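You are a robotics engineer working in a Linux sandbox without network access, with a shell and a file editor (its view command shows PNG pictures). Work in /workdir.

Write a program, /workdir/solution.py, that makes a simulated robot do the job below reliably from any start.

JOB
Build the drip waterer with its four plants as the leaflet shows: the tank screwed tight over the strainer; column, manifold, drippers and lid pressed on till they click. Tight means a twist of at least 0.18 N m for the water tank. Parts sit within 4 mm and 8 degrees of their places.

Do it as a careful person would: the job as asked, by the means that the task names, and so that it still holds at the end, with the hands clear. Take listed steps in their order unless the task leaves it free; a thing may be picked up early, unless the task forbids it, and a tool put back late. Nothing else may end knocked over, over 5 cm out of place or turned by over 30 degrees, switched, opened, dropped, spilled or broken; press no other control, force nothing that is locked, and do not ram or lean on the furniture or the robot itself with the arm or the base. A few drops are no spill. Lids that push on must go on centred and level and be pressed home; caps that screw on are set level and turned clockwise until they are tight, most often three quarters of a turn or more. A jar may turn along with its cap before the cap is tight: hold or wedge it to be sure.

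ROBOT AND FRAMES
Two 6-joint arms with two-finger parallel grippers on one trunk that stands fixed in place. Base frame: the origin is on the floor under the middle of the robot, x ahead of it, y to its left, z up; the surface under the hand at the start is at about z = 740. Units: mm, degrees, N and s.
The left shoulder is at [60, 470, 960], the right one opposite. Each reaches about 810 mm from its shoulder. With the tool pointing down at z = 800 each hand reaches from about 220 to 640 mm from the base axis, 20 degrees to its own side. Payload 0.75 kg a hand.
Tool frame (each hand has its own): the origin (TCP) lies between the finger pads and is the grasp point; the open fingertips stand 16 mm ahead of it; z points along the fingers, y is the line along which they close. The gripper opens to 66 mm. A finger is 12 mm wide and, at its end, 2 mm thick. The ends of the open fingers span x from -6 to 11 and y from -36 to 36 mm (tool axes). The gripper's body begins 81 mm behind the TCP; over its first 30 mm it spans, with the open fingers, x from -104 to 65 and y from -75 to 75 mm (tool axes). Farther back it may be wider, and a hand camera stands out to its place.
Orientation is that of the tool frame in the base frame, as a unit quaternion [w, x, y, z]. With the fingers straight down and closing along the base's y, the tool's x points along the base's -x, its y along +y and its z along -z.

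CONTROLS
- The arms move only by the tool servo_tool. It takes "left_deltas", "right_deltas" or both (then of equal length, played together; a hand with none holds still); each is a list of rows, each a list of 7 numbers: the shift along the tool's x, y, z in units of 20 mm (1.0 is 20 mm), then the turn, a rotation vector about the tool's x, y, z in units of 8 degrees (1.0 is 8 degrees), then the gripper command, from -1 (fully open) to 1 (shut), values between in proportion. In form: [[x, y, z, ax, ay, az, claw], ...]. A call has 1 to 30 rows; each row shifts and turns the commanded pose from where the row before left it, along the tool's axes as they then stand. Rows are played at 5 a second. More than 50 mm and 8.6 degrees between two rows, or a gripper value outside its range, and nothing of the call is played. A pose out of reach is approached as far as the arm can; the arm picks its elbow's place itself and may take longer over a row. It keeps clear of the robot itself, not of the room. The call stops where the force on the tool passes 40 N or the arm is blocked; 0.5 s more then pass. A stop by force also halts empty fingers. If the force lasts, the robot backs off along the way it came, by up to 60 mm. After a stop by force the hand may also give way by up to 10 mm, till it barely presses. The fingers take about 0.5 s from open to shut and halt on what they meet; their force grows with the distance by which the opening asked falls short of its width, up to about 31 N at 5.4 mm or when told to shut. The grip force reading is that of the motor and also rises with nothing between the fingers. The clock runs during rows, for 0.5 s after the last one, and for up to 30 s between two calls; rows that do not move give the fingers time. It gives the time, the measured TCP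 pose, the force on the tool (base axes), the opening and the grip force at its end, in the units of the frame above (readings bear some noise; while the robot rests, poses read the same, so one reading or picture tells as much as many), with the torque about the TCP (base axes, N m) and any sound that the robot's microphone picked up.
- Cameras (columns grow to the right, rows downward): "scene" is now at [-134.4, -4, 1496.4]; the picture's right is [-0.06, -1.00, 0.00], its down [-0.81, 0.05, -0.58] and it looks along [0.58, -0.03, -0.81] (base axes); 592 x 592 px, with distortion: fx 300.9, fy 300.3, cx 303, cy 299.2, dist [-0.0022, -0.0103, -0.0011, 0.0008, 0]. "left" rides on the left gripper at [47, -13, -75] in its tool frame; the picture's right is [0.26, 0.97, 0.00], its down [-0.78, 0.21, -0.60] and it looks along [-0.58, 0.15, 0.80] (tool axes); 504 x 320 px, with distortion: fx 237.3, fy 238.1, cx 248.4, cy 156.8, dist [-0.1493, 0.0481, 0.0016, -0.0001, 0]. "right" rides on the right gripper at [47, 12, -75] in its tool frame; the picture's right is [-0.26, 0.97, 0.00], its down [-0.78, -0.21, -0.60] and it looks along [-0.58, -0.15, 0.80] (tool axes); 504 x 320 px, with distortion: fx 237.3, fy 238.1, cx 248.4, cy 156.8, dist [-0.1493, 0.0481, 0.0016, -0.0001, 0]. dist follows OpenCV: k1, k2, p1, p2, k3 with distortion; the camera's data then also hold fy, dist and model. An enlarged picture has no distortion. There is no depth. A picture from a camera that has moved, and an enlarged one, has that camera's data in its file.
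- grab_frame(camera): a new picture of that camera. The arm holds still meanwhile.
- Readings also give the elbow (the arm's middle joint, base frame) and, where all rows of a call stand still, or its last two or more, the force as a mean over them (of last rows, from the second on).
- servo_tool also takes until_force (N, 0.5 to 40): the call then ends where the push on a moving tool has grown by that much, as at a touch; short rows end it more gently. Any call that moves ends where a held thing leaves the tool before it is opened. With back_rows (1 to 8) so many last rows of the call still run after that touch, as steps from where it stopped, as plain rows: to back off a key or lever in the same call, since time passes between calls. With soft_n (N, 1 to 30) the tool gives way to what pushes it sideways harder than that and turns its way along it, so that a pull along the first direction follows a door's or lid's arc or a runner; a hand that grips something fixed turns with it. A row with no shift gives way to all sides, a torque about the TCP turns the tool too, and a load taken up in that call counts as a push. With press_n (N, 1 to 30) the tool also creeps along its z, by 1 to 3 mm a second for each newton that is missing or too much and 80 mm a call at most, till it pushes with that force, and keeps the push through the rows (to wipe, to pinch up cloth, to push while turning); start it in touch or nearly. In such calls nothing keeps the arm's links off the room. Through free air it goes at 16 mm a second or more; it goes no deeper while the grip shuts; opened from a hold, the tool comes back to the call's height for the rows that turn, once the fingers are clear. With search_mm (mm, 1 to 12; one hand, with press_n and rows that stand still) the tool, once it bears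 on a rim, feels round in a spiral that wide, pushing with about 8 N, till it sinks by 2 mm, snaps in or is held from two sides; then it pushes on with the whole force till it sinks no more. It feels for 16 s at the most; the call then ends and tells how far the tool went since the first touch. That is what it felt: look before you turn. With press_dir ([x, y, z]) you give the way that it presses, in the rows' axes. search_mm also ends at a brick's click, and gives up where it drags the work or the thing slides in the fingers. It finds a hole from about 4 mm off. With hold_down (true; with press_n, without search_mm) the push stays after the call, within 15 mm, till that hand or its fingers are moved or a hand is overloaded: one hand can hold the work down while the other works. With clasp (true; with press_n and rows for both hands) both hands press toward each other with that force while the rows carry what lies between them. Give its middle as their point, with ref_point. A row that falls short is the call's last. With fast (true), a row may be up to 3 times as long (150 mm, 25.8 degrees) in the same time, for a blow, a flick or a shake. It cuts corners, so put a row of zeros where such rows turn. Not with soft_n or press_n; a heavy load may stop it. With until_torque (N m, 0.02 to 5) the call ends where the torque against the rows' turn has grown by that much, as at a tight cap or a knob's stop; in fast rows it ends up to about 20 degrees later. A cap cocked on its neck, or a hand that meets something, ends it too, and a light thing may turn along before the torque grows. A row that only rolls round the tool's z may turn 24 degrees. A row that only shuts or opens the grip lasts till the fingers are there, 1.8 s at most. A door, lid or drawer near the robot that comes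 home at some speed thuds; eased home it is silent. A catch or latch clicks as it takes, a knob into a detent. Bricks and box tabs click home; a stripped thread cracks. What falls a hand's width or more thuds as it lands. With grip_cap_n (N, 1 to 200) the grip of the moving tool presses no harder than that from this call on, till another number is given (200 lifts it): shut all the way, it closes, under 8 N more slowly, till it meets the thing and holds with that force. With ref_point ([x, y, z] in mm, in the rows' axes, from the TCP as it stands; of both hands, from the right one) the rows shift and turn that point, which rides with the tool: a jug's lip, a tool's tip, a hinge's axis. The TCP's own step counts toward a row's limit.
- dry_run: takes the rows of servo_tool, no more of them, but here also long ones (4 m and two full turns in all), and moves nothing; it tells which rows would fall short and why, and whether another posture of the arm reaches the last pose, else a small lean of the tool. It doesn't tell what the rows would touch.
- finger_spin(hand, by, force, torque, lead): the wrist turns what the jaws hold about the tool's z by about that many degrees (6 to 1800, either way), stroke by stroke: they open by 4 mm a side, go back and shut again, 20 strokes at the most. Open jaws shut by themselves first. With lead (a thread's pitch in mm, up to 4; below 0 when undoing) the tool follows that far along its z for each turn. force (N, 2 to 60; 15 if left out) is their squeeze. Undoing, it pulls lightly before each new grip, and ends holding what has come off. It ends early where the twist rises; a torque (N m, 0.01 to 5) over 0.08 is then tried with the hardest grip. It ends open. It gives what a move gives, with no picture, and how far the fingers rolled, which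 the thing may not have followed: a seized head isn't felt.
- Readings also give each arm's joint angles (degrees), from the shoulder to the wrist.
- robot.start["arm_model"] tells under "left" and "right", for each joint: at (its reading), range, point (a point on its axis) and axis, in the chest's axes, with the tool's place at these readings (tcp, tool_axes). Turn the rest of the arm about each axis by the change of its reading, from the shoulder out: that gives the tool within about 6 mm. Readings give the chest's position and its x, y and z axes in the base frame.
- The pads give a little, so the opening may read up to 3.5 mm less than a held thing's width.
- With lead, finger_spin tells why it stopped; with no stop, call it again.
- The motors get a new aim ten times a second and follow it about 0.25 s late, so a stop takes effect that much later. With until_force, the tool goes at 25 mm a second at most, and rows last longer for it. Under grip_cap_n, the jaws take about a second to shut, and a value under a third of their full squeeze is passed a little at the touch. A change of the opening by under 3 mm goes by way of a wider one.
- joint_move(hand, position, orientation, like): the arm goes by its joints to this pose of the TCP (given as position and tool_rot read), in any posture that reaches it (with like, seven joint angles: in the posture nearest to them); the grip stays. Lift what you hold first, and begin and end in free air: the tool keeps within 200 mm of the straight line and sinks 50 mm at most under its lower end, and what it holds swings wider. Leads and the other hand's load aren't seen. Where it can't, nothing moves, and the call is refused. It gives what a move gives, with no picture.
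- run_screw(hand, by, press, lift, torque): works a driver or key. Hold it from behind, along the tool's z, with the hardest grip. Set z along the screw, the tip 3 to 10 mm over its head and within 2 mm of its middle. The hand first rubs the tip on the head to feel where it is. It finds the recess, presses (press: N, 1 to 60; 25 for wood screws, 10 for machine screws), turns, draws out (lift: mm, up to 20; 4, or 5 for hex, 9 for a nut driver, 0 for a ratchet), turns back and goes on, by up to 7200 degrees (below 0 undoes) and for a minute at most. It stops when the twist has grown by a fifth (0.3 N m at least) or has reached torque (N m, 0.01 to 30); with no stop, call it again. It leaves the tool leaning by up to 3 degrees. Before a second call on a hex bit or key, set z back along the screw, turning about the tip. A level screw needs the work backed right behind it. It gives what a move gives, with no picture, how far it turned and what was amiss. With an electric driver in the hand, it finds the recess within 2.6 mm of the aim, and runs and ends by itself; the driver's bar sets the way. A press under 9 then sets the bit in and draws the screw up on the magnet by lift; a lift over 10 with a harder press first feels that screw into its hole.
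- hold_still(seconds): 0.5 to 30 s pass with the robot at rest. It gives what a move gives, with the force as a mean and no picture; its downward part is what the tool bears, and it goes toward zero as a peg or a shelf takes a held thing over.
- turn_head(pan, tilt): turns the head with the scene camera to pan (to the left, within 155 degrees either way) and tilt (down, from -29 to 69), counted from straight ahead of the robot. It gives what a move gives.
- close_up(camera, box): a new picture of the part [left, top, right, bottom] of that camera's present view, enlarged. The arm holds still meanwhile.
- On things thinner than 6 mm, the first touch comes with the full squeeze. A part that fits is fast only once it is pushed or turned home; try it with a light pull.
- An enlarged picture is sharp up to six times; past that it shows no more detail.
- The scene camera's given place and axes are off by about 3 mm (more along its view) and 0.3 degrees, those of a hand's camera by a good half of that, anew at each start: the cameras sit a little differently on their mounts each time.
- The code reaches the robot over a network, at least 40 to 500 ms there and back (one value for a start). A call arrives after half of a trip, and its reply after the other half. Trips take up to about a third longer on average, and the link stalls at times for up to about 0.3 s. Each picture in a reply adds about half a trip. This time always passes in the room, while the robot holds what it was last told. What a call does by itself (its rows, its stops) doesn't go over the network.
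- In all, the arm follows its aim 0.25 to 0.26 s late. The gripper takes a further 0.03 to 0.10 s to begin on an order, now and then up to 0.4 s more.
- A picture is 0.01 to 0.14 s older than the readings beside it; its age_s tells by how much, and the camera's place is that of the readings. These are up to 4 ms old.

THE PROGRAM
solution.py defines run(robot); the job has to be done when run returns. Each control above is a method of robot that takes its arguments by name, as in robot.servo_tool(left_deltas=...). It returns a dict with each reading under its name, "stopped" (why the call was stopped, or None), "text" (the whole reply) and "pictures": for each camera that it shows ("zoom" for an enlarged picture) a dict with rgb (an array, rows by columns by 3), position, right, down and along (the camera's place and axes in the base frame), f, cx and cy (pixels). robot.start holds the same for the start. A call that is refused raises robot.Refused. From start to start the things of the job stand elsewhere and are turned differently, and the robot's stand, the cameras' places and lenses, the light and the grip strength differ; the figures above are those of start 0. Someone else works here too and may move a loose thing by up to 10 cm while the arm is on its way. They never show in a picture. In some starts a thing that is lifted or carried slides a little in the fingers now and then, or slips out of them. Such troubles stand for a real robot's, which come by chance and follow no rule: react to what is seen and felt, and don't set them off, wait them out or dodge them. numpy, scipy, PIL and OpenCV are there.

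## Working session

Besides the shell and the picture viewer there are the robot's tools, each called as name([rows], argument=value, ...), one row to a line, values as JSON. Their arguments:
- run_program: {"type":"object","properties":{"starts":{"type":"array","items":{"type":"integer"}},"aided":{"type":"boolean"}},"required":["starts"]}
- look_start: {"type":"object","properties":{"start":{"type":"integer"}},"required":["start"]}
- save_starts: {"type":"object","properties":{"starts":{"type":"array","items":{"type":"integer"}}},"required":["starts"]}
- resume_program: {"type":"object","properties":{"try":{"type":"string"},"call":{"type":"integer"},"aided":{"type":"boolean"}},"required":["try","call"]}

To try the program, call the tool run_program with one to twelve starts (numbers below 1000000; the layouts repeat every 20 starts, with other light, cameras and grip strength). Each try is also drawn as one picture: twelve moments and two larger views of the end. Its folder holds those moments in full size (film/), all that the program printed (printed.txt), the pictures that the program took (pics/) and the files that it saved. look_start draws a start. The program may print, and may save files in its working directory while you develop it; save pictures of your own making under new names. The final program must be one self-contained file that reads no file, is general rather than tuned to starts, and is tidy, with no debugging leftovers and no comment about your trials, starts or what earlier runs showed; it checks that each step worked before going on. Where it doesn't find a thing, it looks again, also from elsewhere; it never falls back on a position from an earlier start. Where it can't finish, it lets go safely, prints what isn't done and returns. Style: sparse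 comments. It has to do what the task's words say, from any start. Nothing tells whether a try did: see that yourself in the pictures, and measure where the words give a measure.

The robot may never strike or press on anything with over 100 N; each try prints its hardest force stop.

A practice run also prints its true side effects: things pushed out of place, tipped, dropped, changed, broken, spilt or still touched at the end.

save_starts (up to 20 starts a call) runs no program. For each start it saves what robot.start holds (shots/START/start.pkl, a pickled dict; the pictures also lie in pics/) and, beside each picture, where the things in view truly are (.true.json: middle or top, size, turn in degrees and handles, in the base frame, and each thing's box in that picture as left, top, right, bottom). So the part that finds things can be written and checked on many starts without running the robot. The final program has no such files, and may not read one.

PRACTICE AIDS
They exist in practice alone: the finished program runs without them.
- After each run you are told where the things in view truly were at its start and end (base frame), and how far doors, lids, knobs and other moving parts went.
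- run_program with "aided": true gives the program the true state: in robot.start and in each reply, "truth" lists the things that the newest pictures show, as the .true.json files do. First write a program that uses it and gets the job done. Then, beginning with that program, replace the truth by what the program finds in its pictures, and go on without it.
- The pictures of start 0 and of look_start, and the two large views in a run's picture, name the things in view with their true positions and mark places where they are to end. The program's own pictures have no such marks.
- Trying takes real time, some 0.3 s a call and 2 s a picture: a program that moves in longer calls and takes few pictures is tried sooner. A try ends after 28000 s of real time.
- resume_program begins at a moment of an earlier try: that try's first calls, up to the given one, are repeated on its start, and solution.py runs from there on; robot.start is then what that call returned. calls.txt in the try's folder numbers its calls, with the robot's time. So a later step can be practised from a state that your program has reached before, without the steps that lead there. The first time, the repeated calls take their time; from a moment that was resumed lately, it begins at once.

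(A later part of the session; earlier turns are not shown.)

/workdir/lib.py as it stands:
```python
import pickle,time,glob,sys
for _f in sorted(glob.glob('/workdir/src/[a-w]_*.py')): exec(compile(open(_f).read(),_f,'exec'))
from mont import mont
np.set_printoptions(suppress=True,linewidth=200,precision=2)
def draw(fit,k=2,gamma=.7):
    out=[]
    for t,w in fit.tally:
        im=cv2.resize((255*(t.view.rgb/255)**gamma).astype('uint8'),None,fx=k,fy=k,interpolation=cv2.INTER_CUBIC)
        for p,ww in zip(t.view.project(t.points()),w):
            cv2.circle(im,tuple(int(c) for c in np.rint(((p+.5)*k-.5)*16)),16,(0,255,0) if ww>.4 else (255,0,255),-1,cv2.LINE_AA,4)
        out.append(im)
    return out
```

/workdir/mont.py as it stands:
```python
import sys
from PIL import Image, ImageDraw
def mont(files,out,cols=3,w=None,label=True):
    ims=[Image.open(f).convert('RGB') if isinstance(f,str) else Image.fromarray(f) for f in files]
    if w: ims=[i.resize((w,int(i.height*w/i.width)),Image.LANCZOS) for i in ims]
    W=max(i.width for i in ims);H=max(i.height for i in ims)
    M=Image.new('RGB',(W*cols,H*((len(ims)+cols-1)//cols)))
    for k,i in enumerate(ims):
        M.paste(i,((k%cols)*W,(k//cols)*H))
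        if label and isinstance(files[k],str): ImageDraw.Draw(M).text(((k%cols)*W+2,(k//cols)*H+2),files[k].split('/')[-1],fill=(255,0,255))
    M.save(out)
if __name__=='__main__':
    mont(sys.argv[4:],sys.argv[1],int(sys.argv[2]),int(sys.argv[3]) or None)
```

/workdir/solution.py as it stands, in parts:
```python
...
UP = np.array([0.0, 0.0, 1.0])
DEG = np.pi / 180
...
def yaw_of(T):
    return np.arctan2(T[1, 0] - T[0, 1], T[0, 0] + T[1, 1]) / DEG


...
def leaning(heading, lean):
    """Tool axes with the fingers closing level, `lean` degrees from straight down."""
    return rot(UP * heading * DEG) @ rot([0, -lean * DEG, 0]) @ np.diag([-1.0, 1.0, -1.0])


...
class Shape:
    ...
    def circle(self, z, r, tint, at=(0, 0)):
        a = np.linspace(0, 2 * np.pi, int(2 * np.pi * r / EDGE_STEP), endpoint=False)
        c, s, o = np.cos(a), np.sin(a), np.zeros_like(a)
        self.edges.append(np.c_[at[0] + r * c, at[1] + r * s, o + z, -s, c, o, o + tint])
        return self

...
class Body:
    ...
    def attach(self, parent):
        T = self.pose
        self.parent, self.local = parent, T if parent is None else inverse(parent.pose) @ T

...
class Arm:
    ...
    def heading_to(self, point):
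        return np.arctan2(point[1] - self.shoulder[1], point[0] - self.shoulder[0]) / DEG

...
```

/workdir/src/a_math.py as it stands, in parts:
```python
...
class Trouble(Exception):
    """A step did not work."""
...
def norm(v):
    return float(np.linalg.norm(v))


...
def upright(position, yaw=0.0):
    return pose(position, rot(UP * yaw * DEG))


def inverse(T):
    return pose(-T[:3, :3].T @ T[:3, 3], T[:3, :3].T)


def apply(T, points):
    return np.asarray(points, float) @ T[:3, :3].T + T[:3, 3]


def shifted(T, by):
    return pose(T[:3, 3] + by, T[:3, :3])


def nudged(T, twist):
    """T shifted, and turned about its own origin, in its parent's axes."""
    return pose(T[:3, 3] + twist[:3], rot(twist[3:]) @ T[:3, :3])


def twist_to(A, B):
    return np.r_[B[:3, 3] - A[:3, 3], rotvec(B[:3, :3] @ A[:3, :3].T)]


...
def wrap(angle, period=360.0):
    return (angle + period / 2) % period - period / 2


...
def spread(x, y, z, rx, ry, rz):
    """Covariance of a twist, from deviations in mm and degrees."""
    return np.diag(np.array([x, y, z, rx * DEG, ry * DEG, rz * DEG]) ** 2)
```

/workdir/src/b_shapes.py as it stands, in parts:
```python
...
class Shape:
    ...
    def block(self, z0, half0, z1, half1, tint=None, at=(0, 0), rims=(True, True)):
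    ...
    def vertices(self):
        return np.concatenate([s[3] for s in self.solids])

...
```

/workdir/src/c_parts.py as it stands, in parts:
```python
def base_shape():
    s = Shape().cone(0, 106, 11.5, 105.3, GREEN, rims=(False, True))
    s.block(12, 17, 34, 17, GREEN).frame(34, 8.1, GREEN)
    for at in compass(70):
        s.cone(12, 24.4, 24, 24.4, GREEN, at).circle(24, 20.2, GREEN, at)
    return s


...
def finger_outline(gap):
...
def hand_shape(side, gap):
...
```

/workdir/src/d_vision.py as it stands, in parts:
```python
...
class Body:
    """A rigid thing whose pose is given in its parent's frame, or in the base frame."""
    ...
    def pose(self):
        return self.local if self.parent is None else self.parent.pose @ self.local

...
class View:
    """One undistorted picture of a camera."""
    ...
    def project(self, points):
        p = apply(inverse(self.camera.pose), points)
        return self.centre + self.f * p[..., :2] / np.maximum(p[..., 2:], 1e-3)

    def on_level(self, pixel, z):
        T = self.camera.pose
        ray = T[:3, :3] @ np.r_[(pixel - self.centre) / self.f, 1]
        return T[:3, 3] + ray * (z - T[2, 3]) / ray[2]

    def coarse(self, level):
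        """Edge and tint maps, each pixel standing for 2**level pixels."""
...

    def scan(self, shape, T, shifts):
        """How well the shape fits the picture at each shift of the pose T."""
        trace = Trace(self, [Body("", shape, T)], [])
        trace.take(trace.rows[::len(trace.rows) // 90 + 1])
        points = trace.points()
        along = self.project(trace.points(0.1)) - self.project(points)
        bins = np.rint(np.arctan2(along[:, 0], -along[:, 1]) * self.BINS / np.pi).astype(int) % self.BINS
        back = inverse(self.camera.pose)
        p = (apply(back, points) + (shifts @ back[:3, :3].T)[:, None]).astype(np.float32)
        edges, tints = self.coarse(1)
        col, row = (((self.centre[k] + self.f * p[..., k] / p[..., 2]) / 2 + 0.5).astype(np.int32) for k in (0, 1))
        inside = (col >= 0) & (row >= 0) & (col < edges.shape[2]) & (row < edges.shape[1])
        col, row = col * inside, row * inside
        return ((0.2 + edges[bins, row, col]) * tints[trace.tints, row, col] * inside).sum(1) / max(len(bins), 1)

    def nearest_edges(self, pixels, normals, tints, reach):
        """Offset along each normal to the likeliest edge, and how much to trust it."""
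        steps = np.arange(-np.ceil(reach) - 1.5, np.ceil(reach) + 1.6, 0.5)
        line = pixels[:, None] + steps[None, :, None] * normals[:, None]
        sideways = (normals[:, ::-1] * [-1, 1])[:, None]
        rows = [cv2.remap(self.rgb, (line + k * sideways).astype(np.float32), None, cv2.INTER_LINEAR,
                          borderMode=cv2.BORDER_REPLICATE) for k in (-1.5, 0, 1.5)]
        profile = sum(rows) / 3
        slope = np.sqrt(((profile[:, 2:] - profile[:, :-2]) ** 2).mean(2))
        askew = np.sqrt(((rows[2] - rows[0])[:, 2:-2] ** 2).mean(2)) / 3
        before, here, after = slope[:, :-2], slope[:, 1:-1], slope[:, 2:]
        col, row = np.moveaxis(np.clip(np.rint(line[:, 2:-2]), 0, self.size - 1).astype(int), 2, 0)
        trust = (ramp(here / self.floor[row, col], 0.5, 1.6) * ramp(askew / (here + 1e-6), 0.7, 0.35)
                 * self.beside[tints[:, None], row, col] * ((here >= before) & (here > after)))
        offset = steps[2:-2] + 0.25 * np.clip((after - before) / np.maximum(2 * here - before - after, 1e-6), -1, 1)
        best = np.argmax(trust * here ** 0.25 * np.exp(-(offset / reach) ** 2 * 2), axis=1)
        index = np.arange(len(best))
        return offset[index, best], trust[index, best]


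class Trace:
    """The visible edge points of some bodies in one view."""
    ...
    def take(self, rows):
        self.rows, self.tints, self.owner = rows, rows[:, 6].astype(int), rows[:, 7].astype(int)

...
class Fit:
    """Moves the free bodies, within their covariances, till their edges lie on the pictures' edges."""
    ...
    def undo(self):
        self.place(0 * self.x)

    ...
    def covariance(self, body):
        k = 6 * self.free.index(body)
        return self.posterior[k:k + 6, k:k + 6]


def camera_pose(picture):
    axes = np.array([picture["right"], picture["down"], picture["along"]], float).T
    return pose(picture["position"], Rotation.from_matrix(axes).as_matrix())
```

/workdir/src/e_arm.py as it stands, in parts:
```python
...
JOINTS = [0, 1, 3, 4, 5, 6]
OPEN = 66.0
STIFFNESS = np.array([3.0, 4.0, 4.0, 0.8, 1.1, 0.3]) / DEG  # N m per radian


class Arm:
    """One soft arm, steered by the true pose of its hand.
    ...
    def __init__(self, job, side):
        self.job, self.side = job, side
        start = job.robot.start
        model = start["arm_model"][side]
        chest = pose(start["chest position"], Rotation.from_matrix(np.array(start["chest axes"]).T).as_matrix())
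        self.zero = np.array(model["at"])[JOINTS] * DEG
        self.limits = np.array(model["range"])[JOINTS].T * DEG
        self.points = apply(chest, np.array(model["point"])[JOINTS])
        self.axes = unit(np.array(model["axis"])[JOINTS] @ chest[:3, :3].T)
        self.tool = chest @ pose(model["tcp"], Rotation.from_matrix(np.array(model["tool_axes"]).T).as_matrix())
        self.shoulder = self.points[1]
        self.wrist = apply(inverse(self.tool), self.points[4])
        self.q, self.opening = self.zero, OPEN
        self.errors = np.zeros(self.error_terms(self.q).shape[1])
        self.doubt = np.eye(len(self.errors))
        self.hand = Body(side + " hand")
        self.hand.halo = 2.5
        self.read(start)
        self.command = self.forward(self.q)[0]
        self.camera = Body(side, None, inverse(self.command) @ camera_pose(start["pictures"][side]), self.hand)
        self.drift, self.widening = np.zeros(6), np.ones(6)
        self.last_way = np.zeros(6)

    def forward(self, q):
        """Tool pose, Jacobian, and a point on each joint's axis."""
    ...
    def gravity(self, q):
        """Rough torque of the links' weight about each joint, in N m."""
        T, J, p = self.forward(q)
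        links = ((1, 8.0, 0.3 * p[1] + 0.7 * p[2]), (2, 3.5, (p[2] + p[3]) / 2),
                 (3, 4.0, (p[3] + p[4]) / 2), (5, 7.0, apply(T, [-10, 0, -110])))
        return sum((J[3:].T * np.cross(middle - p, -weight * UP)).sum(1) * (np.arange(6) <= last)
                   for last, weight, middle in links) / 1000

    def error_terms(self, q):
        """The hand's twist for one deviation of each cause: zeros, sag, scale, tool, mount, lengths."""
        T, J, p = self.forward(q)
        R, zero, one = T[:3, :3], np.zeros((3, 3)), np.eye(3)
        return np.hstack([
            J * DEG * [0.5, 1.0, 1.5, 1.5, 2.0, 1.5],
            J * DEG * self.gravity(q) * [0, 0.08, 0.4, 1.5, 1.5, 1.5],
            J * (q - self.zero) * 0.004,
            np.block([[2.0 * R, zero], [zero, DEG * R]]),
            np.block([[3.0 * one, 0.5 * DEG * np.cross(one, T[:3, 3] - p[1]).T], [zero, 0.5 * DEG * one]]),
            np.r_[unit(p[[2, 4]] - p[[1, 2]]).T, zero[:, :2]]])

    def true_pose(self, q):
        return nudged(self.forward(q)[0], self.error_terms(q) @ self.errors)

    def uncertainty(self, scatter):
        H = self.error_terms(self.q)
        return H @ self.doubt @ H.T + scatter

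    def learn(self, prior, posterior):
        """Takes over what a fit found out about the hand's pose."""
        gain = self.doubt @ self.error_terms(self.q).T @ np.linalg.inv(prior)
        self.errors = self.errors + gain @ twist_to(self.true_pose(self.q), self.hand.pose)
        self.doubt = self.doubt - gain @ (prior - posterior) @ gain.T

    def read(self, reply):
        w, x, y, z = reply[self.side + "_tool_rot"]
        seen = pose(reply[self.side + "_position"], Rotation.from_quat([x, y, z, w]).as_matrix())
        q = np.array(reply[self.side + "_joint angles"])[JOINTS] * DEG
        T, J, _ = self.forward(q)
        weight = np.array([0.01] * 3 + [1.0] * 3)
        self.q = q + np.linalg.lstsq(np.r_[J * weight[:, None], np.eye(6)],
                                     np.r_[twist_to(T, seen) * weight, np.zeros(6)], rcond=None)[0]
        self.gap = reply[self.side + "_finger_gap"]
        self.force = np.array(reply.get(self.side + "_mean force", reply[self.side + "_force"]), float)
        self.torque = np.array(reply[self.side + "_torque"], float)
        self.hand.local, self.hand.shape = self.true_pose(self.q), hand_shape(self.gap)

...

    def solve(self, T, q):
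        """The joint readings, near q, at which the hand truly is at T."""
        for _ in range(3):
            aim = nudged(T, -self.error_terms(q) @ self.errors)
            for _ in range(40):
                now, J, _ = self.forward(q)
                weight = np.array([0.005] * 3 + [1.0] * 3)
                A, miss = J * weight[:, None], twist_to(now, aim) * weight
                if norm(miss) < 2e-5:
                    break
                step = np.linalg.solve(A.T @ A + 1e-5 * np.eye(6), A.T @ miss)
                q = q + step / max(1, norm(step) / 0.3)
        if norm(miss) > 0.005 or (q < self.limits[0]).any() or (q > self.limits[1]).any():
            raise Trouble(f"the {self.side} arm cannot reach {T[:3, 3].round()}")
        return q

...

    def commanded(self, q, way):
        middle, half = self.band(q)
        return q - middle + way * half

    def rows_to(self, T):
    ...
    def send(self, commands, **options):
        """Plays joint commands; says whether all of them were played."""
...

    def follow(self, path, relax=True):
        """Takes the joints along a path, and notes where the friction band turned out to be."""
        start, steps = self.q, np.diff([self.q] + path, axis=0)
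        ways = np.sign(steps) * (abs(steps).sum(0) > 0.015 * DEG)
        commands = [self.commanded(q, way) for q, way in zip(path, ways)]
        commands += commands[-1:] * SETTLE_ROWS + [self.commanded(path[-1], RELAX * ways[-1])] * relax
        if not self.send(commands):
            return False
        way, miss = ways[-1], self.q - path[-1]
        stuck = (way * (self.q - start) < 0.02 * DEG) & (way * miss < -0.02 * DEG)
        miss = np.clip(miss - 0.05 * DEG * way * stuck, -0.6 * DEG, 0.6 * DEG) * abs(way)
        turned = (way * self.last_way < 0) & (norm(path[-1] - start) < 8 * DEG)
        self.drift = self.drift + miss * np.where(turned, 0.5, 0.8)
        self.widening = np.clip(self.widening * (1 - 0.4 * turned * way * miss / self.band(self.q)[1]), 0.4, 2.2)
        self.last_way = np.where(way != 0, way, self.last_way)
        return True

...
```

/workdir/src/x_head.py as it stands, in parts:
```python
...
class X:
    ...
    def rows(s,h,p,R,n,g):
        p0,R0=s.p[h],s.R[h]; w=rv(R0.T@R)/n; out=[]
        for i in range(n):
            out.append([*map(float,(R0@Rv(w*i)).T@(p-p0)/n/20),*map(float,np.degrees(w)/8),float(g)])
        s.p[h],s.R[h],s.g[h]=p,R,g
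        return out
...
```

```bash
cd /workdir && python - <<'E'
s=open('src/d_vision.py').read()
a=s.index('    def scan(self'); b=s.index('    def nearest_edges')
s=s[:a]+'''    def scan(self, shape, T, shifts):
        """How well the shape fits the picture at each shift of the pose T."""
        trace = Trace(self, [Body("", shape, T)], [])
        trace.take(trace.rows[::len(trace.rows) // 90 + 1])
        along = self.project(trace.points(0.1)) - self.project(trace.points())
        bins = np.rint(np.arctan2(along[:, 0], -along[:, 1]) * self.BINS / np.pi).astype(int) % self.BINS
        back = inverse(self.camera.pose)
        points, moves = apply(back, trace.points()), shifts @ back[:3, :3].T

        def rate(which, stride, level, plain):
            p = (points[::stride] + moves[which, None]).astype(np.float32)
            edges, tints = self.coarse(level)
            at = ((self.centre + self.f * p[..., :2] / p[..., 2:]) / 2 ** level + 0.5).astype(np.int32)
            inside = ((at >= 0) & (at < edges.shape[:0:-1])).all(2)
            col, row = at[..., 0] * inside, at[..., 1] * inside
            match = plain + (1 - plain) * edges[bins[::stride], row, col]
            return (match * tints[trace.tints[::stride], row, col] * inside).mean(1)

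        scores = np.zeros(len(shifts))
        if len(points):
            tinted = np.flatnonzero(rate(np.arange(len(shifts)), len(points) // 10 + 1, 2, 1.0) > 0.55)
            scores[tinted] = rate(tinted, 1, 1, 0.15)
        return scores

'''+s[b:]
open('src/d_vision.py','w').write(s)

s=open('src/e_arm.py').read()
s=s.replace('[3.0, 4.0, 4.0, 0.8, 1.1, 0.3]','[1.5, 3.5, 5.5, 1.0, 2.4, 0.4]')
s=s.replace('''        self.drift, self.widening = np.zeros(6), np.ones(6)
        self.last_way = np.zeros(6)
''','''        self.trim = np.zeros((6, 2))
        self.trim_doubt = (0.4 * self.band(self.q)[1][:, None, None]) ** 2 * np.eye(2)
        self.held = None
''')
s=s.replace('hand_shape(self.gap)','hand_shape(self.side, round(self.gap))')
a=s.index('    def solve(self'); b=s.index('    def commanded')
s=s[:a]+'''    def converge(self, aim, q, pull=0.0):
        """Joint readings near q that put the tool at `aim`; `pull` trades the tool's turn for nearness."""
        home, weight = q, np.array([0.05 if pull else 0.005] * 3 + [1.0] * 3)
        for _ in range(40):
            now, J, _ = self.forward(q)
            A, miss = J * weight[:, None], twist_to(now, aim) * weight
            step = np.linalg.solve(A.T @ A + (pull + 1e-5) * np.eye(6), A.T @ miss + pull * (home - q))
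            q = q + step / max(1, norm(step) / 0.5)
            if norm(step) < 1e-4:
                break
        if not pull and norm(miss) > 0.005:
            raise Trouble(f"the {self.side} arm cannot reach {aim[:3, 3].round()}")
        return q

    def solve(self, T, near, unwind=0.8):
        """The joint readings at which the hand truly is at T."""
        q = self.converge(T, near)
        wrists = [wrap(q, 2 * np.pi), wrap(q * [1, 1, 1, 1, -1, 1] + [0, 0, 0, np.pi, 0, np.pi], 2 * np.pi)]
        q = min(wrists, key=lambda w: (abs(w - near) + unwind * abs(w))[[3, 5]].sum())
        for _ in range(2):
            q = self.converge(nudged(T, -self.error_terms(q) @ self.errors), q)
        if (q < self.limits[0]).any() or (q > self.limits[1]).any():
            raise Trouble(f"the {self.side} arm cannot bend to {T[:3, 3].round()}")
        return q

    def band(self, q):
        """Middle and half width of the band in which each joint rests round its command."""
        load = self.gravity(q)
        middle = load * [0, 0.08, 0, 0.4, 0.4, 0] * DEG
        half = (np.array([0.15, 0.45, 0.33, 0.2, 0.2, 0.25]) + abs(load) * [0, 0.09, 0, 0, 0, 0]) * DEG
        return middle + self.trim[:, 0], np.maximum(half + self.trim[:, 1], 0.2 * half)

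'''+s[b:]
a=s.index('    def follow(self')
s=s[:a]+'''    def follow(self, path, free=True):
        """Takes the joints along a path; in free air, learns where the friction band lies."""
        start, steps = self.q, np.diff([self.q] + path, axis=0)
        ways = np.sign(steps) * (abs(steps).sum(0) > LEAST_MOVE)
        commands = [self.commanded(q, way) for q, way in zip(path, ways)]
        if not self.send(commands + commands[-1:] * 2 + [self.commanded(path[-1], 0.3 * ways[-1])]):
            raise Trouble(f"the {self.side} arm was stopped on its way")
        if free:
            self.learn_band(start, path[-1], ways[-1])

    def learn_band(self, start, aim, way):
        half, far = self.band(aim)[1], min(norm(aim - start) / (30 * DEG), 1)
        stuck = (way * (self.q - start) < 0.02 * DEG)
        miss = np.clip(self.q - aim - 0.04 * DEG * way * stuck, -0.7 * DEG, 0.7 * DEG)
        noise = 0.05 * DEG + (0.05 + 0.1 * far) * half
        noise[[3, 5]] *= 2 / max(abs(np.sin(aim[4])), 0.05)
        for k in range(6):
            self.trim_doubt[k] += (0.012 * DEG + 0.12 * far * half[k]) ** 2 * np.diag([1, 0.4])
            if way[k]:
                h = np.array([1, -way[k]])
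                gain = self.trim_doubt[k] @ h / (h @ self.trim_doubt[k] @ h + noise[k] ** 2)
                self.trim[k] += gain * miss[k]
                self.trim_doubt[k] -= np.outer(gain, h @ self.trim_doubt[k])

    def path_through(self, poses, step=30.0, unwind=0.8):
        """Straight lines for the TCP; the wrist passes smoothly through its stretched posture."""
        path, q = [], self.q
        for T in poses:
            goal = self.solve(T, q, unwind)
            here = self.forward(q)[0]
            twist = twist_to(here, self.forward(goal)[0])
            n = int(1.3 * max(norm(twist[:3]) / step, norm(twist[3:]) / DEG / 6.5, abs(goal - q).max() / DEG / 9)) + 1
            for s in np.arange(1, n + 1) / n:
                s = 0.4 * s + 0.6 * s * s * (3 - 2 * s)
                path.append(self.converge(nudged(here, twist * s), q + (goal - q) * s, 0.05))
            q = goal
        return path

    def move(self, *poses, step=30.0, free=True):
        self.follow(self.path_through(poses, step), free)

    def settle(self, T, point=(0, 0, 0), within=0.7, tries=5):
        """Trims the joints till a point of the hand is where T puts it."""
        aim = apply(T, point)
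        for _ in range(tries):
            here = self.true_pose(self.q)
            miss, turn = aim - apply(here, point), twist_to(here, T)[3:]
            if norm(turn) > (0.6 + within / 2) * DEG:
                self.move(T, step=10)
            elif norm(miss * [1, 1, 0.6]) > within:
                J = self.forward(self.q)[1]
                rate = J[:3, :3] + np.cross(J[3:, :3].T, here[:3, :3] @ point).T
                self.follow([self.q + np.r_[0.9 * np.linalg.solve(rate, miss), 0, 0, 0]])
            else:
                return

    def press(self, q, point, force, rows=3):
        """From the posture q, bears straight down with a point of the hand."""
        T, J, _ = self.forward(q)
        push = -force * UP
        torque = J.T @ np.r_[push, np.cross(T[:3, :3] @ point, push)] / 1000
        way = np.sign(self.converge(shifted(T, -2 * UP), q, 0.01) - q)
        self.send([self.commanded(q, 0.5 * way) + torque / STIFFNESS] * rows)

    def relax(self):
        self.send([self.commanded(self.q, 0)] * 2)

    def grip(self, opening, **options):
        self.opening = opening
        self.job.call("servo_tool", **{self.side + "_deltas": self.rows_to(self.command) * 4}, **options)


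'''
s=s.replace('OPEN = 66.0\n','OPEN = 66.0\nLEAST_MOVE = np.array([0.025, 0.04, 0.06, 0.15, 0.08, 0.2]) * DEG\n')
open('src/e_arm.py','w').write(s)
E
cat > src/f_world.py <<'E'
# ------------------------------------------------------------------- world

TABLE = 740.0
WORKTOP = np.array([[300.0, -640.0], [770.0, 560.0]])
SCATTER = spread(0.4, 0.4, 0.4, 0.12, 0.12, 0.12)


class Part(Body):
    def __init__(self, kind, local):
        super().__init__(kind.name, kind.shape, local)
        self.kind, self.place = kind, None

    def leeway(self, shift, height, tilt, turn):
        """Covariance of its twist; a round part's turn about its own axis is left alone."""
        to_parent = np.eye(3) if self.parent is None else self.parent.pose[:3, :3].T
        frame = np.block([[to_parent, np.zeros((3, 3))], [np.zeros((3, 3)), self.local[:3, :3]]])
        return frame @ spread(shift, shift, height, tilt, tilt, turn * self.kind.square) @ frame.T


class World:
    """The robot, and what its cameras have shown of the things on the table."""

    def __init__(self, robot):
        self.robot, self.heard = robot, ""
        self.arms = [Arm(self, side) for side in ("left", "right")]
        self.head = Body("scene")
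        self.base = Body("base", base_shape())
        self.boards, self.parts = [], []

    @property
    def things(self):
        return [self.base] + self.boards + self.parts

    def call(self, control, **arguments):
        reply = getattr(self.robot, control)(**arguments)
        for arm in self.arms:
            arm.read(reply)
        self.heard += reply["text"].lower()
        return reply

    def view(self, camera, centre=None, radius=None):
        lens = self.robot.start["pictures"][camera.name]
        middle = half = np.array(np.shape(lens["rgb"])[1::-1]) / 2
        if centre is not None:
            p = apply(inverse(camera.pose), centre)
            half = half * min(lens["f"] * radius / p[2] / half[1], 1)
            middle = np.clip([lens["cx"], lens["cy"]] + lens["f"] * p[:2] / p[2], half, 2 * middle - half)
        box = [int(round(c)) for c in np.r_[middle - half, middle + half]]
        return View(camera, self.robot.close_up(camera=camera.name, box=box)["pictures"]["zoom"])

    def turn_head(self, pan, tilt):
        self.call("turn_head", pan=pan, tilt=tilt)
        self.call("hold_still", seconds=0.5)
        self.head.local = camera_pose(self.robot.grab_frame(camera="scene")["pictures"]["scene"])

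    def fit(self, views, free, bodies=None, search=True):
        screens = self.things + [arm.hand for arm in self.arms]
        return Fit([(view, bodies or self.things) for view in views], free, screens, search)

    def look(self, views, free):
        """Fits the free things and the hands whose cameras took the views."""
        priors = {arm: arm.uncertainty(SCATTER) for arm in self.arms if any(v.camera is arm.camera for v in views)}
        fit = self.fit(views, {**free, **{arm.hand: prior for arm, prior in priors.items()}})
        for arm, prior in priors.items():
            if all(fit.support(view=v)[0] > 0.35 for v in views if v.camera is arm.camera):
                arm.learn(prior, fit.covariance(arm.hand))
            arm.hand.local = arm.true_pose(arm.q)
        return fit

    def overview(self):
        return [self.view(self.head, [520, y, TABLE + 20], 200) for y in (330, -20, -370)]

    def candidates(self, views, shape, rests, count):
        """The likeliest poses of a shape; `rests` are poses at x = y = 0 in which it could lie."""
        found = []
        for view in views:
            middle = view.on_level(view.size / 2, TABLE) * [1, 1, 0]
            shifts = np.mgrid[-250:300:2.5, -240:240:2.5, 0:1].reshape(3, -1).T
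            spots = (middle + shifts)[:, :2]
            shifts = shifts[((spots > WORKTOP[0]) & (spots < WORKTOP[1])).all(1)]
            for rest in rests:
                scores = view.scan(shape, shifted(rest, middle), shifts)
                for _ in range(count):
                    best = np.argmax(scores)
                    found.append((scores[best], shifted(rest, middle + shifts[best]), view))
                    scores[np.linalg.norm(shifts - shifts[best], axis=1) < 12] = 0
        kept = []
        for score, T, view in sorted(found, key=lambda f: -f[0]):
            if score > 0.3 and all(norm(T[:3, 3] - other[:3, 3]) > 12 for other, _ in kept):
                kept.append((T, view))
        return kept[:count]

    def detect(self, views, shape, height, count, square):
        """Poses of up to `count` things of this shape that stand on the table or a board."""
        reach = np.linalg.norm(shape.vertices()[:, :2], axis=1).max()
        yaws = np.arange(-45, 45, 6 if reach > 40 else 18) if square else [0]
        found = []
        for T, view in self.candidates(views, shape, [upright(UP * (TABLE + height), a) for a in yaws], count + 2):
            body = Body("", shape, T)
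            fit = Fit([(view, [body])], {body: spread(2, 2, 0, 0, 0, 5 * square)}, search=False)
            found.append((fit.support()[0], body.pose))
        kept = []
        for support, T in sorted(found, key=lambda f: -f[0]):
            if support > 0.3 and all(norm(T[:3, 3] - other[:3, 3]) > 1.8 * reach for other in kept):
                kept.append(T)
        return kept[:count]

    def survey(self):
        """Finds the base, the parts and their boards, and levels the head camera by them."""
        views = self.overview()
        bases = self.detect(views, self.base.shape, 0, 1, True)
        self.parts = [Part(kind, T) for kind in KINDS
                      for T in self.detect(views, kind.shape, kind.stored, len(kind.places), kind.square)]
        if not bases or len(self.parts) < sum(len(kind.places) for kind in KINDS):
            raise Trouble("the base or some of the parts were not found")
        self.base.local = bases[0]
        self.boards = [Body("board", shape, self.board_pose(slots)) for shape, slots in BOARDS]
        free = {part: part.leeway(3, 0, 0, 3) for part in self.parts}
        free.update({body: spread(3, 3, 0, 0, 0, 1.5) for body in self.boards + [self.base]})
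        self.fit(views, {**free, self.head: spread(0, 0, 4, 0.4, 0.4, 0)}, search=False)

    def board_pose(self, slots):
        """The pose that puts most of a board's slots under parts of their kind."""
        pairs = np.array([(complex(*at), complex(*p.at[:2])) for kind, at in slots for p in self.parts if p.kind is kind])
        options = []
        for (a, seen_a), (b, seen_b) in combinations(pairs, 2):
            if a != b and seen_a != seen_b:
                turn = np.exp(1j * np.angle((seen_b - seen_a) / (b - a)))
                at = (seen_a + seen_b - turn * (a + b)) / 2
                options.append((np.exp(-abs(at + turn * pairs[:, 0] - pairs[:, 1]) ** 2 / 50).sum(), at, turn))
        _, at, turn = max(options, key=lambda o: o[0])
        return upright([at.real, at.imag, TABLE], np.angle(turn) / DEG)

    def align_camera(self, arm):
        """Finds the hand camera's place from the fingers' outlines at two openings."""
        sights = []
        for opening in (24, OPEN):
            arm.grip(opening)
            sights.append((self.view(arm.camera), [Body("fingers", finger_outline(arm.gap), None, arm.hand)]))
        fit = Fit(sights, {arm.camera: spread(1.5, 1.5, 1.5, 0.15, 0.15, 0.15)})
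        if fit.support()[0] < 0.4:
            fit.undo()


E
python - <<'E'
s=open('/workdir/src/e_arm.py').read()
s=s.replace('''        self.errors = self.errors + gain @ twist_to(self.true_pose(self.q), self.hand.pose)
        self.doubt = self.doubt - gain @ (prior - posterior) @ gain.T
''','''        self.errors = self.errors + gain @ twist_to(self.true_pose(self.q), self.hand.pose)
        self.doubt = self.doubt - gain @ (prior - posterior) @ gain.T
        self.doubt += 0.002 * (np.eye(len(self.doubt)) - self.doubt)
''')
s=s.replace('''        H = self.error_terms(self.q)
        return H @ self.doubt @ H.T + scatter
''','''        self.doubt[-6:], self.doubt[:, -6:] = 0, 0
        self.doubt[-6:, -6:] = np.eye(6)
        self.errors[-6:] = 0
        self.hand.local = self.true_pose(self.q)
        H = self.error_terms(self.q)
        return H @ self.doubt @ H.T
''').replace('def uncertainty(self, scatter):','def uncertainty(self):\n        """Covariance of the hand\'s pose before a new look, which forgets the last look\'s scatter."""')
s=s.replace('''zero[:, :2]]])''','''zero[:, :2]],
            np.diag([0.4] * 3 + [0.12 * DEG] * 3)])''').replace('tool, mount, lengths.','tool, mount, lengths, scatter.')
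open('/workdir/src/e_arm.py','w').write(s)
s=open('/workdir/src/f_world.py').read()
s=s.replace('SCATTER = spread(0.4, 0.4, 0.4, 0.12, 0.12, 0.12)\n','').replace('uncertainty(SCATTER)','uncertainty()')
open('/workdir/src/f_world.py','w').write(s)
E
```

```text
(no output)
```

```bash
cd /workdir && cat > src/g_job.py <<'E'
# --------------------------------------------------------------------- job

@dataclass
class Plan:
    arm: Arm
    grasp: np.ndarray    # the hand in the part's frame
    seat: np.ndarray     # the part in the base's frame
    opening: float


def grasp_pose(kind, heading, lean):
    axes = leaning(heading, lean)
    return pose(UP * kind.grip - axes @ kind.pinch, axes)


class Job(World):

    def other(self, arm):
        return self.arms[arm is self.arms[0]]

    def obstacles(self, without=None):
        return np.concatenate([apply(b.pose, b.shape.cloud) for b in self.things if b is not without])

    def strain(self, arm, T, opening, obstacles):
        """How awkward a pose of the hand is: stretched, near a straight wrist, or close to things."""
        stretch, hand = arm.stretch(T), hand_shape(arm.side, round(opening))
        if not 170 < stretch < 588 or apply(T, hand.vertices())[:, 2].min() < TABLE + 1:
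            return np.inf
        points = apply(inverse(T), obstacles)
        away = np.linalg.norm(points, axis=1)
        cost = max(stretch - 510, 0) ** 2 / 2000
        for low, high, wanted in ((0, 28, 2.0), (28, 70, 7.0), (70, 190, 14.0)):
            zone = points[(away >= low) & (away < high) & (points[:, 2] < 30)]
            room = hand.distance(zone).min(initial=wanted) / wanted
            if room < 0.2:
                return np.inf
            cost += 8 * (1 - room) ** 2
        try:
            q = arm.solve(T, arm.zero, 3) / DEG
        except Trouble:
            return np.inf
        return cost + max(22 - abs(q[4]), 0) ** 2 / 250 + (q[3] / 120) ** 2 + (q[5] / 120) ** 2

    def plan(self, part, place):
        kind, obstacles, options = part.kind, self.obstacles(part), []
        opening = min(kind.width + 14, OPEN)
        home = upright([*place, kind.seat])
        headings = range(0, 360, 90 if kind is COLUMN else 10)
        for arm in self.arms:
            for lean in kind.leans:
                picks, puts = ({h: self.strain(arm, T @ grasp_pose(kind, h, lean), opening, obstacles) for h in headings}
                               for T in (part.pose, self.base.pose @ home))
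                options += [(picks[a] + puts[b], arm, lean, a, b) for a in headings for b in headings
                            if not kind.square or (a - b) % 90 == 0]
        cost, arm, lean, pick, put = min(options, key=lambda o: o[0])
        if cost == np.inf:
            raise Trouble(f"no hand can take the {kind.name} to its place")
        return Plan(arm, grasp_pose(kind, pick, lean), home @ upright(0, put - pick), opening)

    def travel(self, arm, T):
        """Up, across above everything on the way, and down."""
        here = arm.hand.pose
        load = arm.hand.shape.vertices()
        if arm.held:
            load = np.r_[load, apply(arm.held.local, arm.held.shape.vertices())]
        hang = max(-(load @ P[2, :3]).min() for P in (here, T))
        points, way = self.obstacles(arm.held) - here[:3, 3] * [1, 1, 0], (T - here)[:2, 3]
        along = np.clip(points[:, :2] @ way / max(way @ way, 1), 0, 1)
        near = np.linalg.norm(points[:, :2] - along[:, None] * way, axis=1) < 125
        height = points[near, 2].max(initial=TABLE) + hang + 18
        raised = [shifted(P, UP * (height - P[2, 3])) for P in (here, T) if P[2, 3] < height - 2]
        arm.follow(arm.path_through(raised + [T], unwind=3))

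    def park(self, arm):
        self.travel(arm, pose([340, arm.shoulder[1], 1010], leaning(0, 0)))

    def face(self, arm, target, distance, lean, aside=0):
        """Points the hand's camera at a target."""
        axes = leaning(arm.heading_to(target) + aside, lean)
        T = pose(target - axes @ apply(arm.camera.local, [0, -0.1 * distance, distance]), axes)
        if norm(T[:3, 3] - arm.hand.at) > 20:
            self.travel(arm, T)

    def prepare(self):
        for arm in self.arms:
            arm.move(pose([340, arm.shoulder[1], 1010], leaning(0, 0)))
        self.turn_head(0, 47)
        self.survey()
        for arm, board in zip(self.arms, self.boards):
            self.face(arm, self.base.at, 290, 20)
            self.align_camera(arm)
            for target, distance, lean, aside in ((self.base.at, 290, 20, 0), (board.at, 270, 0, 0),
                                                  (self.base.at + 60 * UP, 170, 30, 30)):
                self.face(arm, target, distance, lean, aside)
                self.look([self.view(arm.camera)], {})
            self.park(arm)

    def pick(self, part, plan):
        arm, kind = plan.arm, part.kind
        arm.opening = plan.opening
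        above = UP * (kind.top - kind.grip + 24)
        T = part.pose @ plan.grasp
        self.travel(arm, shifted(T, above - 20 * T[:3, 2]))
        views = [self.view(arm.camera), self.view(self.head, part.at + UP * 30, 110)]
        fit = self.look(views, {part: part.leeway(3, 0.5, 0.3, 2)})
        if fit.support(part)[0] < 0.35:
            raise Trouble(f"the {kind.name} is not where it was")
        T = part.pose @ plan.grasp
        arm.move(shifted(T, above), shifted(T, 6 * UP), step=12)
        arm.move(T, step=3)
        arm.settle(T, kind.pinch, 0.9)
        arm.grip(0)
        if not -4.5 < arm.gap - kind.width < 2.5:
            raise Trouble(f"the fingers missed the {kind.name}")
        part.attach(arm.hand)
        arm.held = part
        here = arm.hand.pose
        arm.move(shifted(here, UP * 30), step=3, free=False)

    def inspect(self, arm, part, centre):
        """Measures the held part against the base with all three cameras."""
        watcher = self.other(arm)
        views = [self.view(arm.camera), self.view(watcher.camera, centre, 85), self.view(self.head, centre, 130)]
        return self.look(views, {part: part.leeway(2, 2, 3, 3), self.base: spread(1.5, 1.5, 0, 0, 0, 1)})


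E
cat > src/x_dev.py <<'E'
import pickle, time, traceback
np.set_printoptions(suppress=True, linewidth=200, precision=2)
OUT = open('log.txt', 'w'); T0 = time.time(); FITS = []; NCALL = [0]; NFIT = [0]; KEEP = False; CALLS = []
def log(*a):
    print(f'[{NCALL[0]}]', *a, file=OUT, flush=True)
def tw(t): return f'{t[:3].round(1)}{(t[3:]/DEG).round(1)}'
def overlay(fit):
    ims = []
    for t, w in fit.tally:
        k = 1.5 if t.view.size[1] < 400 else 480 / t.view.size[1]
        im = cv2.resize((255 * (t.view.rgb / 255) ** .7).astype('uint8'), None, fx=k, fy=k, interpolation=cv2.INTER_CUBIC)
        for p, ww in zip(t.view.project(t.points()), w):
            cv2.circle(im, tuple(int(c) for c in np.rint(((p + .5) * k - .5) * 16)), 12, (0, 255, 0) if ww > .4 else (255, 0, 255), -1, cv2.LINE_AA, 4)
        if t.view.size[1] < 400: im = im[::-1, ::-1]
        ims.append(np.pad(im[:480], ((0, 480 - len(im[:480])), (0, 0), (0, 0))))
    return np.concatenate(ims, 1)[:, :, ::-1]
_vinit = View.__init__
def vinit(self, camera, picture):
    _vinit(self, camera, picture); self.picture = picture
View.__init__ = vinit
_fit = World.fit
def fit(self, views, free, *a, **k):
    t = time.process_time(); NFIT[0] += 1
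    if KEEP: pickle.dump(dict(views=[(v.camera.name, {**v.picture, 'rgb': cv2.imencode('.png', v.picture['rgb'])[1]}) for v in views], bodies=[(id(b), b.name, b.local, id(b.parent), free.get(b)) for b in self.things + [self.head] + [x for arm in self.arms for x in (arm.hand, arm.camera)]], gaps=[arm.gap for arm in self.arms]), open(f'fit{NFIT[0]:03d}.pkl', 'wb'))
    f = _fit(self, views, free, *a, **k)
    d = (f.root @ f.x).reshape(-1, 6)
    log(f'FIT{NFIT[0]} {time.process_time()-t:.1f}s', ' '.join(f'{v.camera.name}:{f.support(view=v)[0]:.2f}' for v in views), '|', ' '.join(f'{b.name}{tw(x)}' + ('' if 'hand' in b.name or b.shape is None else '(' + ','.join('%.2f/%d' % f.support(b, v) for v in views) + ')') for b, x in list(zip(f.free, d))[-4:]))
    if f.tally: cv2.imwrite(f'fit{NFIT[0]:03d}.jpg', overlay(f), [cv2.IMWRITE_JPEG_QUALITY, 88])
    return f
World.fit = fit
class Spy:
    def __init__(s, robot): s._r = robot; s.start = robot.start; s.Refused = robot.Refused; s.truth = None
    def __getattr__(s, n):
        def f(**k):
            r = getattr(s._r, n)(**k); NCALL[0] += 1
            if r.get('truth'): s.truth = r['truth']
            odd = [l for l in r['text'].split('\n') if l and not l.startswith(('time', 'left_', 'right_', 'chest', 'head pan', 'right joints', 'left joints', 'truth'))]
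            if n not in ('close_up', 'grab_frame') and (odd or r['stopped']): log('!!', n, r['stopped'], odd, [x for x in r if not x.startswith(('left_', 'right_'))] if NCALL[0] < 0 else '')
            s.last = r
            return r
        return f
_follow = Arm.follow
def follow(self, path, *a, **k):
    q0 = self.q
    try: return _follow(self, path, *a, **k)
    finally:
        CALLS.append((self.side, q0, path[-1], self.q, self.trim.copy()))
        log('  mv', self.side[0], len(path), self.hand.at.round(1), 'err', tw(twist_to(self.true_pose(path[-1]), self.hand.pose)), 'q', (self.q / DEG).round(0), 'F', self.force.round(0), 'gap', self.gap)
Arm.follow = follow
_press = Arm.press
def press(self, q, point, force, *a, **k):
    r = _press(self, q, point, force, *a, **k)
    log('  press', force, 'moved', (apply(self.hand.pose, point) - apply(self.true_pose(q), point)).round(1), (twist_to(self.true_pose(q), self.hand.pose)[3:] / DEG).round(1), 'F', self.force.round(0), self.torque, 'gap', self.gap)
    return r
Arm.press = press
_plan = Job.plan
def plan(self, part, place):
    t = time.process_time(); p = _plan(self, part, place); o = []
    for T in (part.pose @ p.grasp, self.base.pose @ p.seat @ p.grasp):
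        o.append(f'{T[:3,3].round()} head {np.arctan2(T[1,2],T[0,2])/DEG:.0f} lean {np.arccos(-T[2,2])/DEG:.0f} str {p.arm.stretch(T):.0f} cost {self.strain(p.arm,T,p.opening,self.obstacles(part)):.1f}')
    log('PLAN', part.name, p.arm.side, o, f'{time.process_time()-t:.1f}s wall {time.time()-T0:.0f}')
    return p
Job.plan = plan
def state(job):
    return dict(head=job.head.local, base=job.base.local, boards=[b.local for b in job.boards],
                parts=[(p.name, p.local, p.parent and p.parent.name, p.place) for p in job.parts],
                arms=[{k: getattr(a, k) for k in ('zero', 'points', 'axes', 'tool', 'shoulder', 'wrist', 'errors', 'doubt', 'command', 'trim', 'trim_doubt', 'opening')} | {'cam': a.camera.local} for a in job.arms], lenses=job.lenses)
def checkpoint(job, name):
    pickle.dump(state(job), open(f'state_{NCALL[0]}.pkl', 'wb')); log('CHECKPOINT', name)
def restore(job, s):
    job.head.local, job.base.local = s['head'], s['base']
    job.boards = [Body('board', sh, T) for (sh, _), T in zip(BOARDS, s['boards'])]
    for a, d in zip(job.arms, s['arms']):
        a.camera.local = d['cam']; a.__dict__.update(d); a.read(job.robot.start)
    for name, T, parent, place in s['parts']:
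        p = Part([k for k in KINDS if k.name == name][0], T); p.place = place; job.parts.append(p)
        p.parent = {None: None, 'base': job.base, **{a.hand.name: a.hand for a in job.arms}}[parent]
        for a in job.arms:
            if p.parent is a.hand: a.held = p
def run(robot):
    spy = Spy(robot)
    try:
        if STATE:
            import base64
            s, st = pickle.loads(base64.b64decode(STATE)); spy.start = st; job = Job(spy); spy.start = robot.start; restore(job, s); NCALL[0] = s['n']
        else: job = Job(spy)
        main(job)
    except BaseException:
        log(traceback.format_exc()); print(traceback.format_exc()[-600:])
    log(f'END wall {time.time()-T0:.0f} cpu {time.process_time():.0f}'); pickle.dump(CALLS, open('calls.pkl', 'wb'))
E
python - <<'E'
s=open('/workdir/src/f_world.py').read()
s=s.replace('''        self.head = Body("scene")
''','''        self.lenses = {name: (p["f"], np.array([p["cx"], p["cy"]]), np.array(np.shape(p["rgb"])[1::-1]))
                       for name, p in robot.start["pictures"].items()}
        self.head = Body("scene")
''')
a=s.index('        lens = self.robot'); b=s.index('        box = [int')
s=s[:a]+'''        f, principal, size = self.lenses[camera.name]
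        middle = half = size / 2
        if centre is not None:
            p = apply(inverse(camera.pose), centre)
            half = half * min(f * radius / abs(p[2]) / half[1], 1)
            middle = np.clip(principal + f * p[:2] / p[2], half, size - half)
'''+s[b:]
open('/workdir/src/f_world.py','w').write(s)
E
cat > build.py <<'E'
"""build.py main.py [run_dir call]  -> solution.py (dev);  build.py final"""
import sys,glob,pickle,base64,re
src=''.join(open(f).read() for f in sorted(glob.glob('/workdir/src/[a-w]_*.py')))
if sys.argv[1]!='final':
    st='None'
    if len(sys.argv)>2:
        s=pickle.load(open(f'runs/{sys.argv[2]}/state_{sys.argv[3]}.pkl','rb')); s['n']=int(sys.argv[3])
        start=pickle.load(open('shots/0/start.pkl','rb'))
        for p in start['pictures'].values(): p['rgb']=p['rgb'][:2,:2]
        st=repr(base64.b64encode(pickle.dumps((s,start))).decode())
    src+=f'\nSTATE={st}\n'+open('src/x_dev.py').read()+open(sys.argv[1]).read()
open('solution.py','w').write(src); compile(src,'s','exec')
E
cat > m1.py <<'E'
def main(job):
    global KEEP
    KEEP = True
    job.prepare(); job.call('hold_still', seconds=.5); checkpoint(job, 'prepared')
    for kind in (COLUMN, MANIFOLD, DRIPPER, STRAINER, LID, TANK):
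        part = [p for p in job.parts if p.kind is kind][0]
        plan = job.plan(part, (0, 0)); arm = plan.arm; T0 = part.pose
        C = job.base.at + UP * 110
        job.face(job.other(arm), C, 235, 35)
        job.pick(part, plan); log('gap', arm.gap, job.robot.last[arm.side + '_grasp_force'])
        back = arm.hand.pose
        S = job.base.pose @ plan.seat; S[2, 3] = 850
        job.travel(arm, S @ inverse(part.local))
        job.inspect(arm, part, C)
        T = arm.hand.pose
        arm.move(nudged(T, np.r_[0, 0, 30, T[:3, 1] * -25 * DEG]))
        job.inspect(arm, part, C + UP * 30)
        job.travel(arm, back); arm.settle(back)
        arm.move(shifted(back, -UP * 29), step=3); arm.grip(plan.opening); part.attach(None); part.local = T0; arm.held = None
        arm.move(shifted(back, UP * 20))
E
cat > t6.py <<'E'
# offline test of survey + planner with run 006 pictures
from lib import *
log,pics=pickle.load(open('runs/006_start8/log.pkl','rb'))
class Rb: pass
r=Rb(); r.start=pickle.load(open('shots/8/start.pkl','rb'))
j=Job(r); j.head.local=camera_pose(pics[1]['pic']); j.overview=lambda:[View(j.head,p['pic']) for p in pics[1:4]]
for a in j.arms: a.q=a.solve(pose([340,a.shoulder[1],1010],leaning(0,0)),a.q); a.hand.local=a.true_pose(a.q)
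t=time.time(); j.survey(); print(time.time()-t)
for b in j.things: print(b.name,b.at.round(1),round(yaw_of(b.pose),1),end='; ')
print([(t['name'][-8:],t['centre'][:2],t['yaw']) for t in log[0]['r']['truth']])
for kind in KINDS:
  for place in sorted(kind.places,key=lambda p:-norm(apply(j.base.pose,[*p,0])-j.arms[kind is not POT].shoulder)):
    part=min([p for p in j.parts if p.kind is kind and p.place is None],key=lambda p:norm(p.at-j.arms[kind is not POT].shoulder))
    t=time.time(); p=j.plan(part,place); o=[]
    for T in (part.pose @ p.grasp, j.base.pose @ p.seat @ p.grasp):
        o.append(f'{T[:3,3].round()} head {np.arctan2(T[1,2],T[0,2])/DEG:.0f} lean {np.arccos(-T[2,2])/DEG:.0f} str {p.arm.stretch(T):.0f} cost {j.strain(p.arm,T,p.opening,j.obstacles(part)):.1f} {(p.arm.solve(T,p.arm.zero,3)[3:]/DEG).round()}')
    print(kind.name,p.arm.side,*o,round(time.time()-t,1))
    part.parent,part.local,part.place=j.base,p.seat,place
E
python t6.py
```

```text
5.909229040145874
base [524.3 -13.9 740. ] 3.6; board [503.1 271.8 740. ] -4.0; board [ 513.  -330.1  740. ] -3.9; column [498.2 197.2 750.8] -2.8; pot [454.  275.7 748.7] 0.0; pot [459.6 355.6 748.7] 0.0; pot [553.9 268.7 748.7] 0.0; pot [559.5 348.5 748.7] 0.0; manifold [ 554.7 -372.8  748.7] -3.9; dripper [ 406.8 -272.8  750.9] 0.0; dripper [ 410.2 -222.9  750.9] 0.0; dripper [ 403.5 -322.6  750.9] 0.0; dripper [ 400.2 -372.4  750.9] 0.0; strainer [ 396.8 -422.8  760.1] 0.0; tank [ 620.1 -237.4  748.7] 0.0; lid [ 499.4 -228.9  748.7] 0.0; [('de plant', [460.0, 354.0], -94.0), ('de plant', [454.0, 274.0], -94.0), ('de plant', [560.0, 347.0], -94.0), ('de plant', [554.0, 267.0], -94.0), ('strainer', [397.0, -424.0], -94.0), ('e column', [499.0, 196.0], -94.0), ('manifold', [556.0, -375.0], -94.0), (' dripper', [411.0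, -224.0], -94.0), (' dripper', [407.0, -274.0], -94.0), (' dripper', [404.0, -324.0], -94.0), (' dripper', [400.0, -374.0], -94.0), ('ter tank', [620.0, -239.0], -94.0), ('tank lid', [500.0, -231.0], -94.0), ('ts board', [514.0, -332.0], -94.0), ('rer base', [525.0, -15.0], -90.0), ('ot board', [504.0, 270.0], -94.0)]
column left [497. 197. 816.] head -3 lean 60 str 376 cost 0.4 [ 63. -41. -32.] [524. -12. 821.] head -86 lean 60 str 550 cost 2.0 [-105.  -45.   78.] 0.2Traceback (most recent call last):
  File "/workdir/t6.py", line 14, in <module>
    t=time.time(); p=j.plan(part,place); o=[]
                     ~~~~~~^^^^^^^^^^^^
  File "/workdir/src/g_job.py", line 57, in plan
    raise Trouble(f"no hand can take the {kind.name} to its place")
lib.Trouble: no hand can take the pot to its place
```

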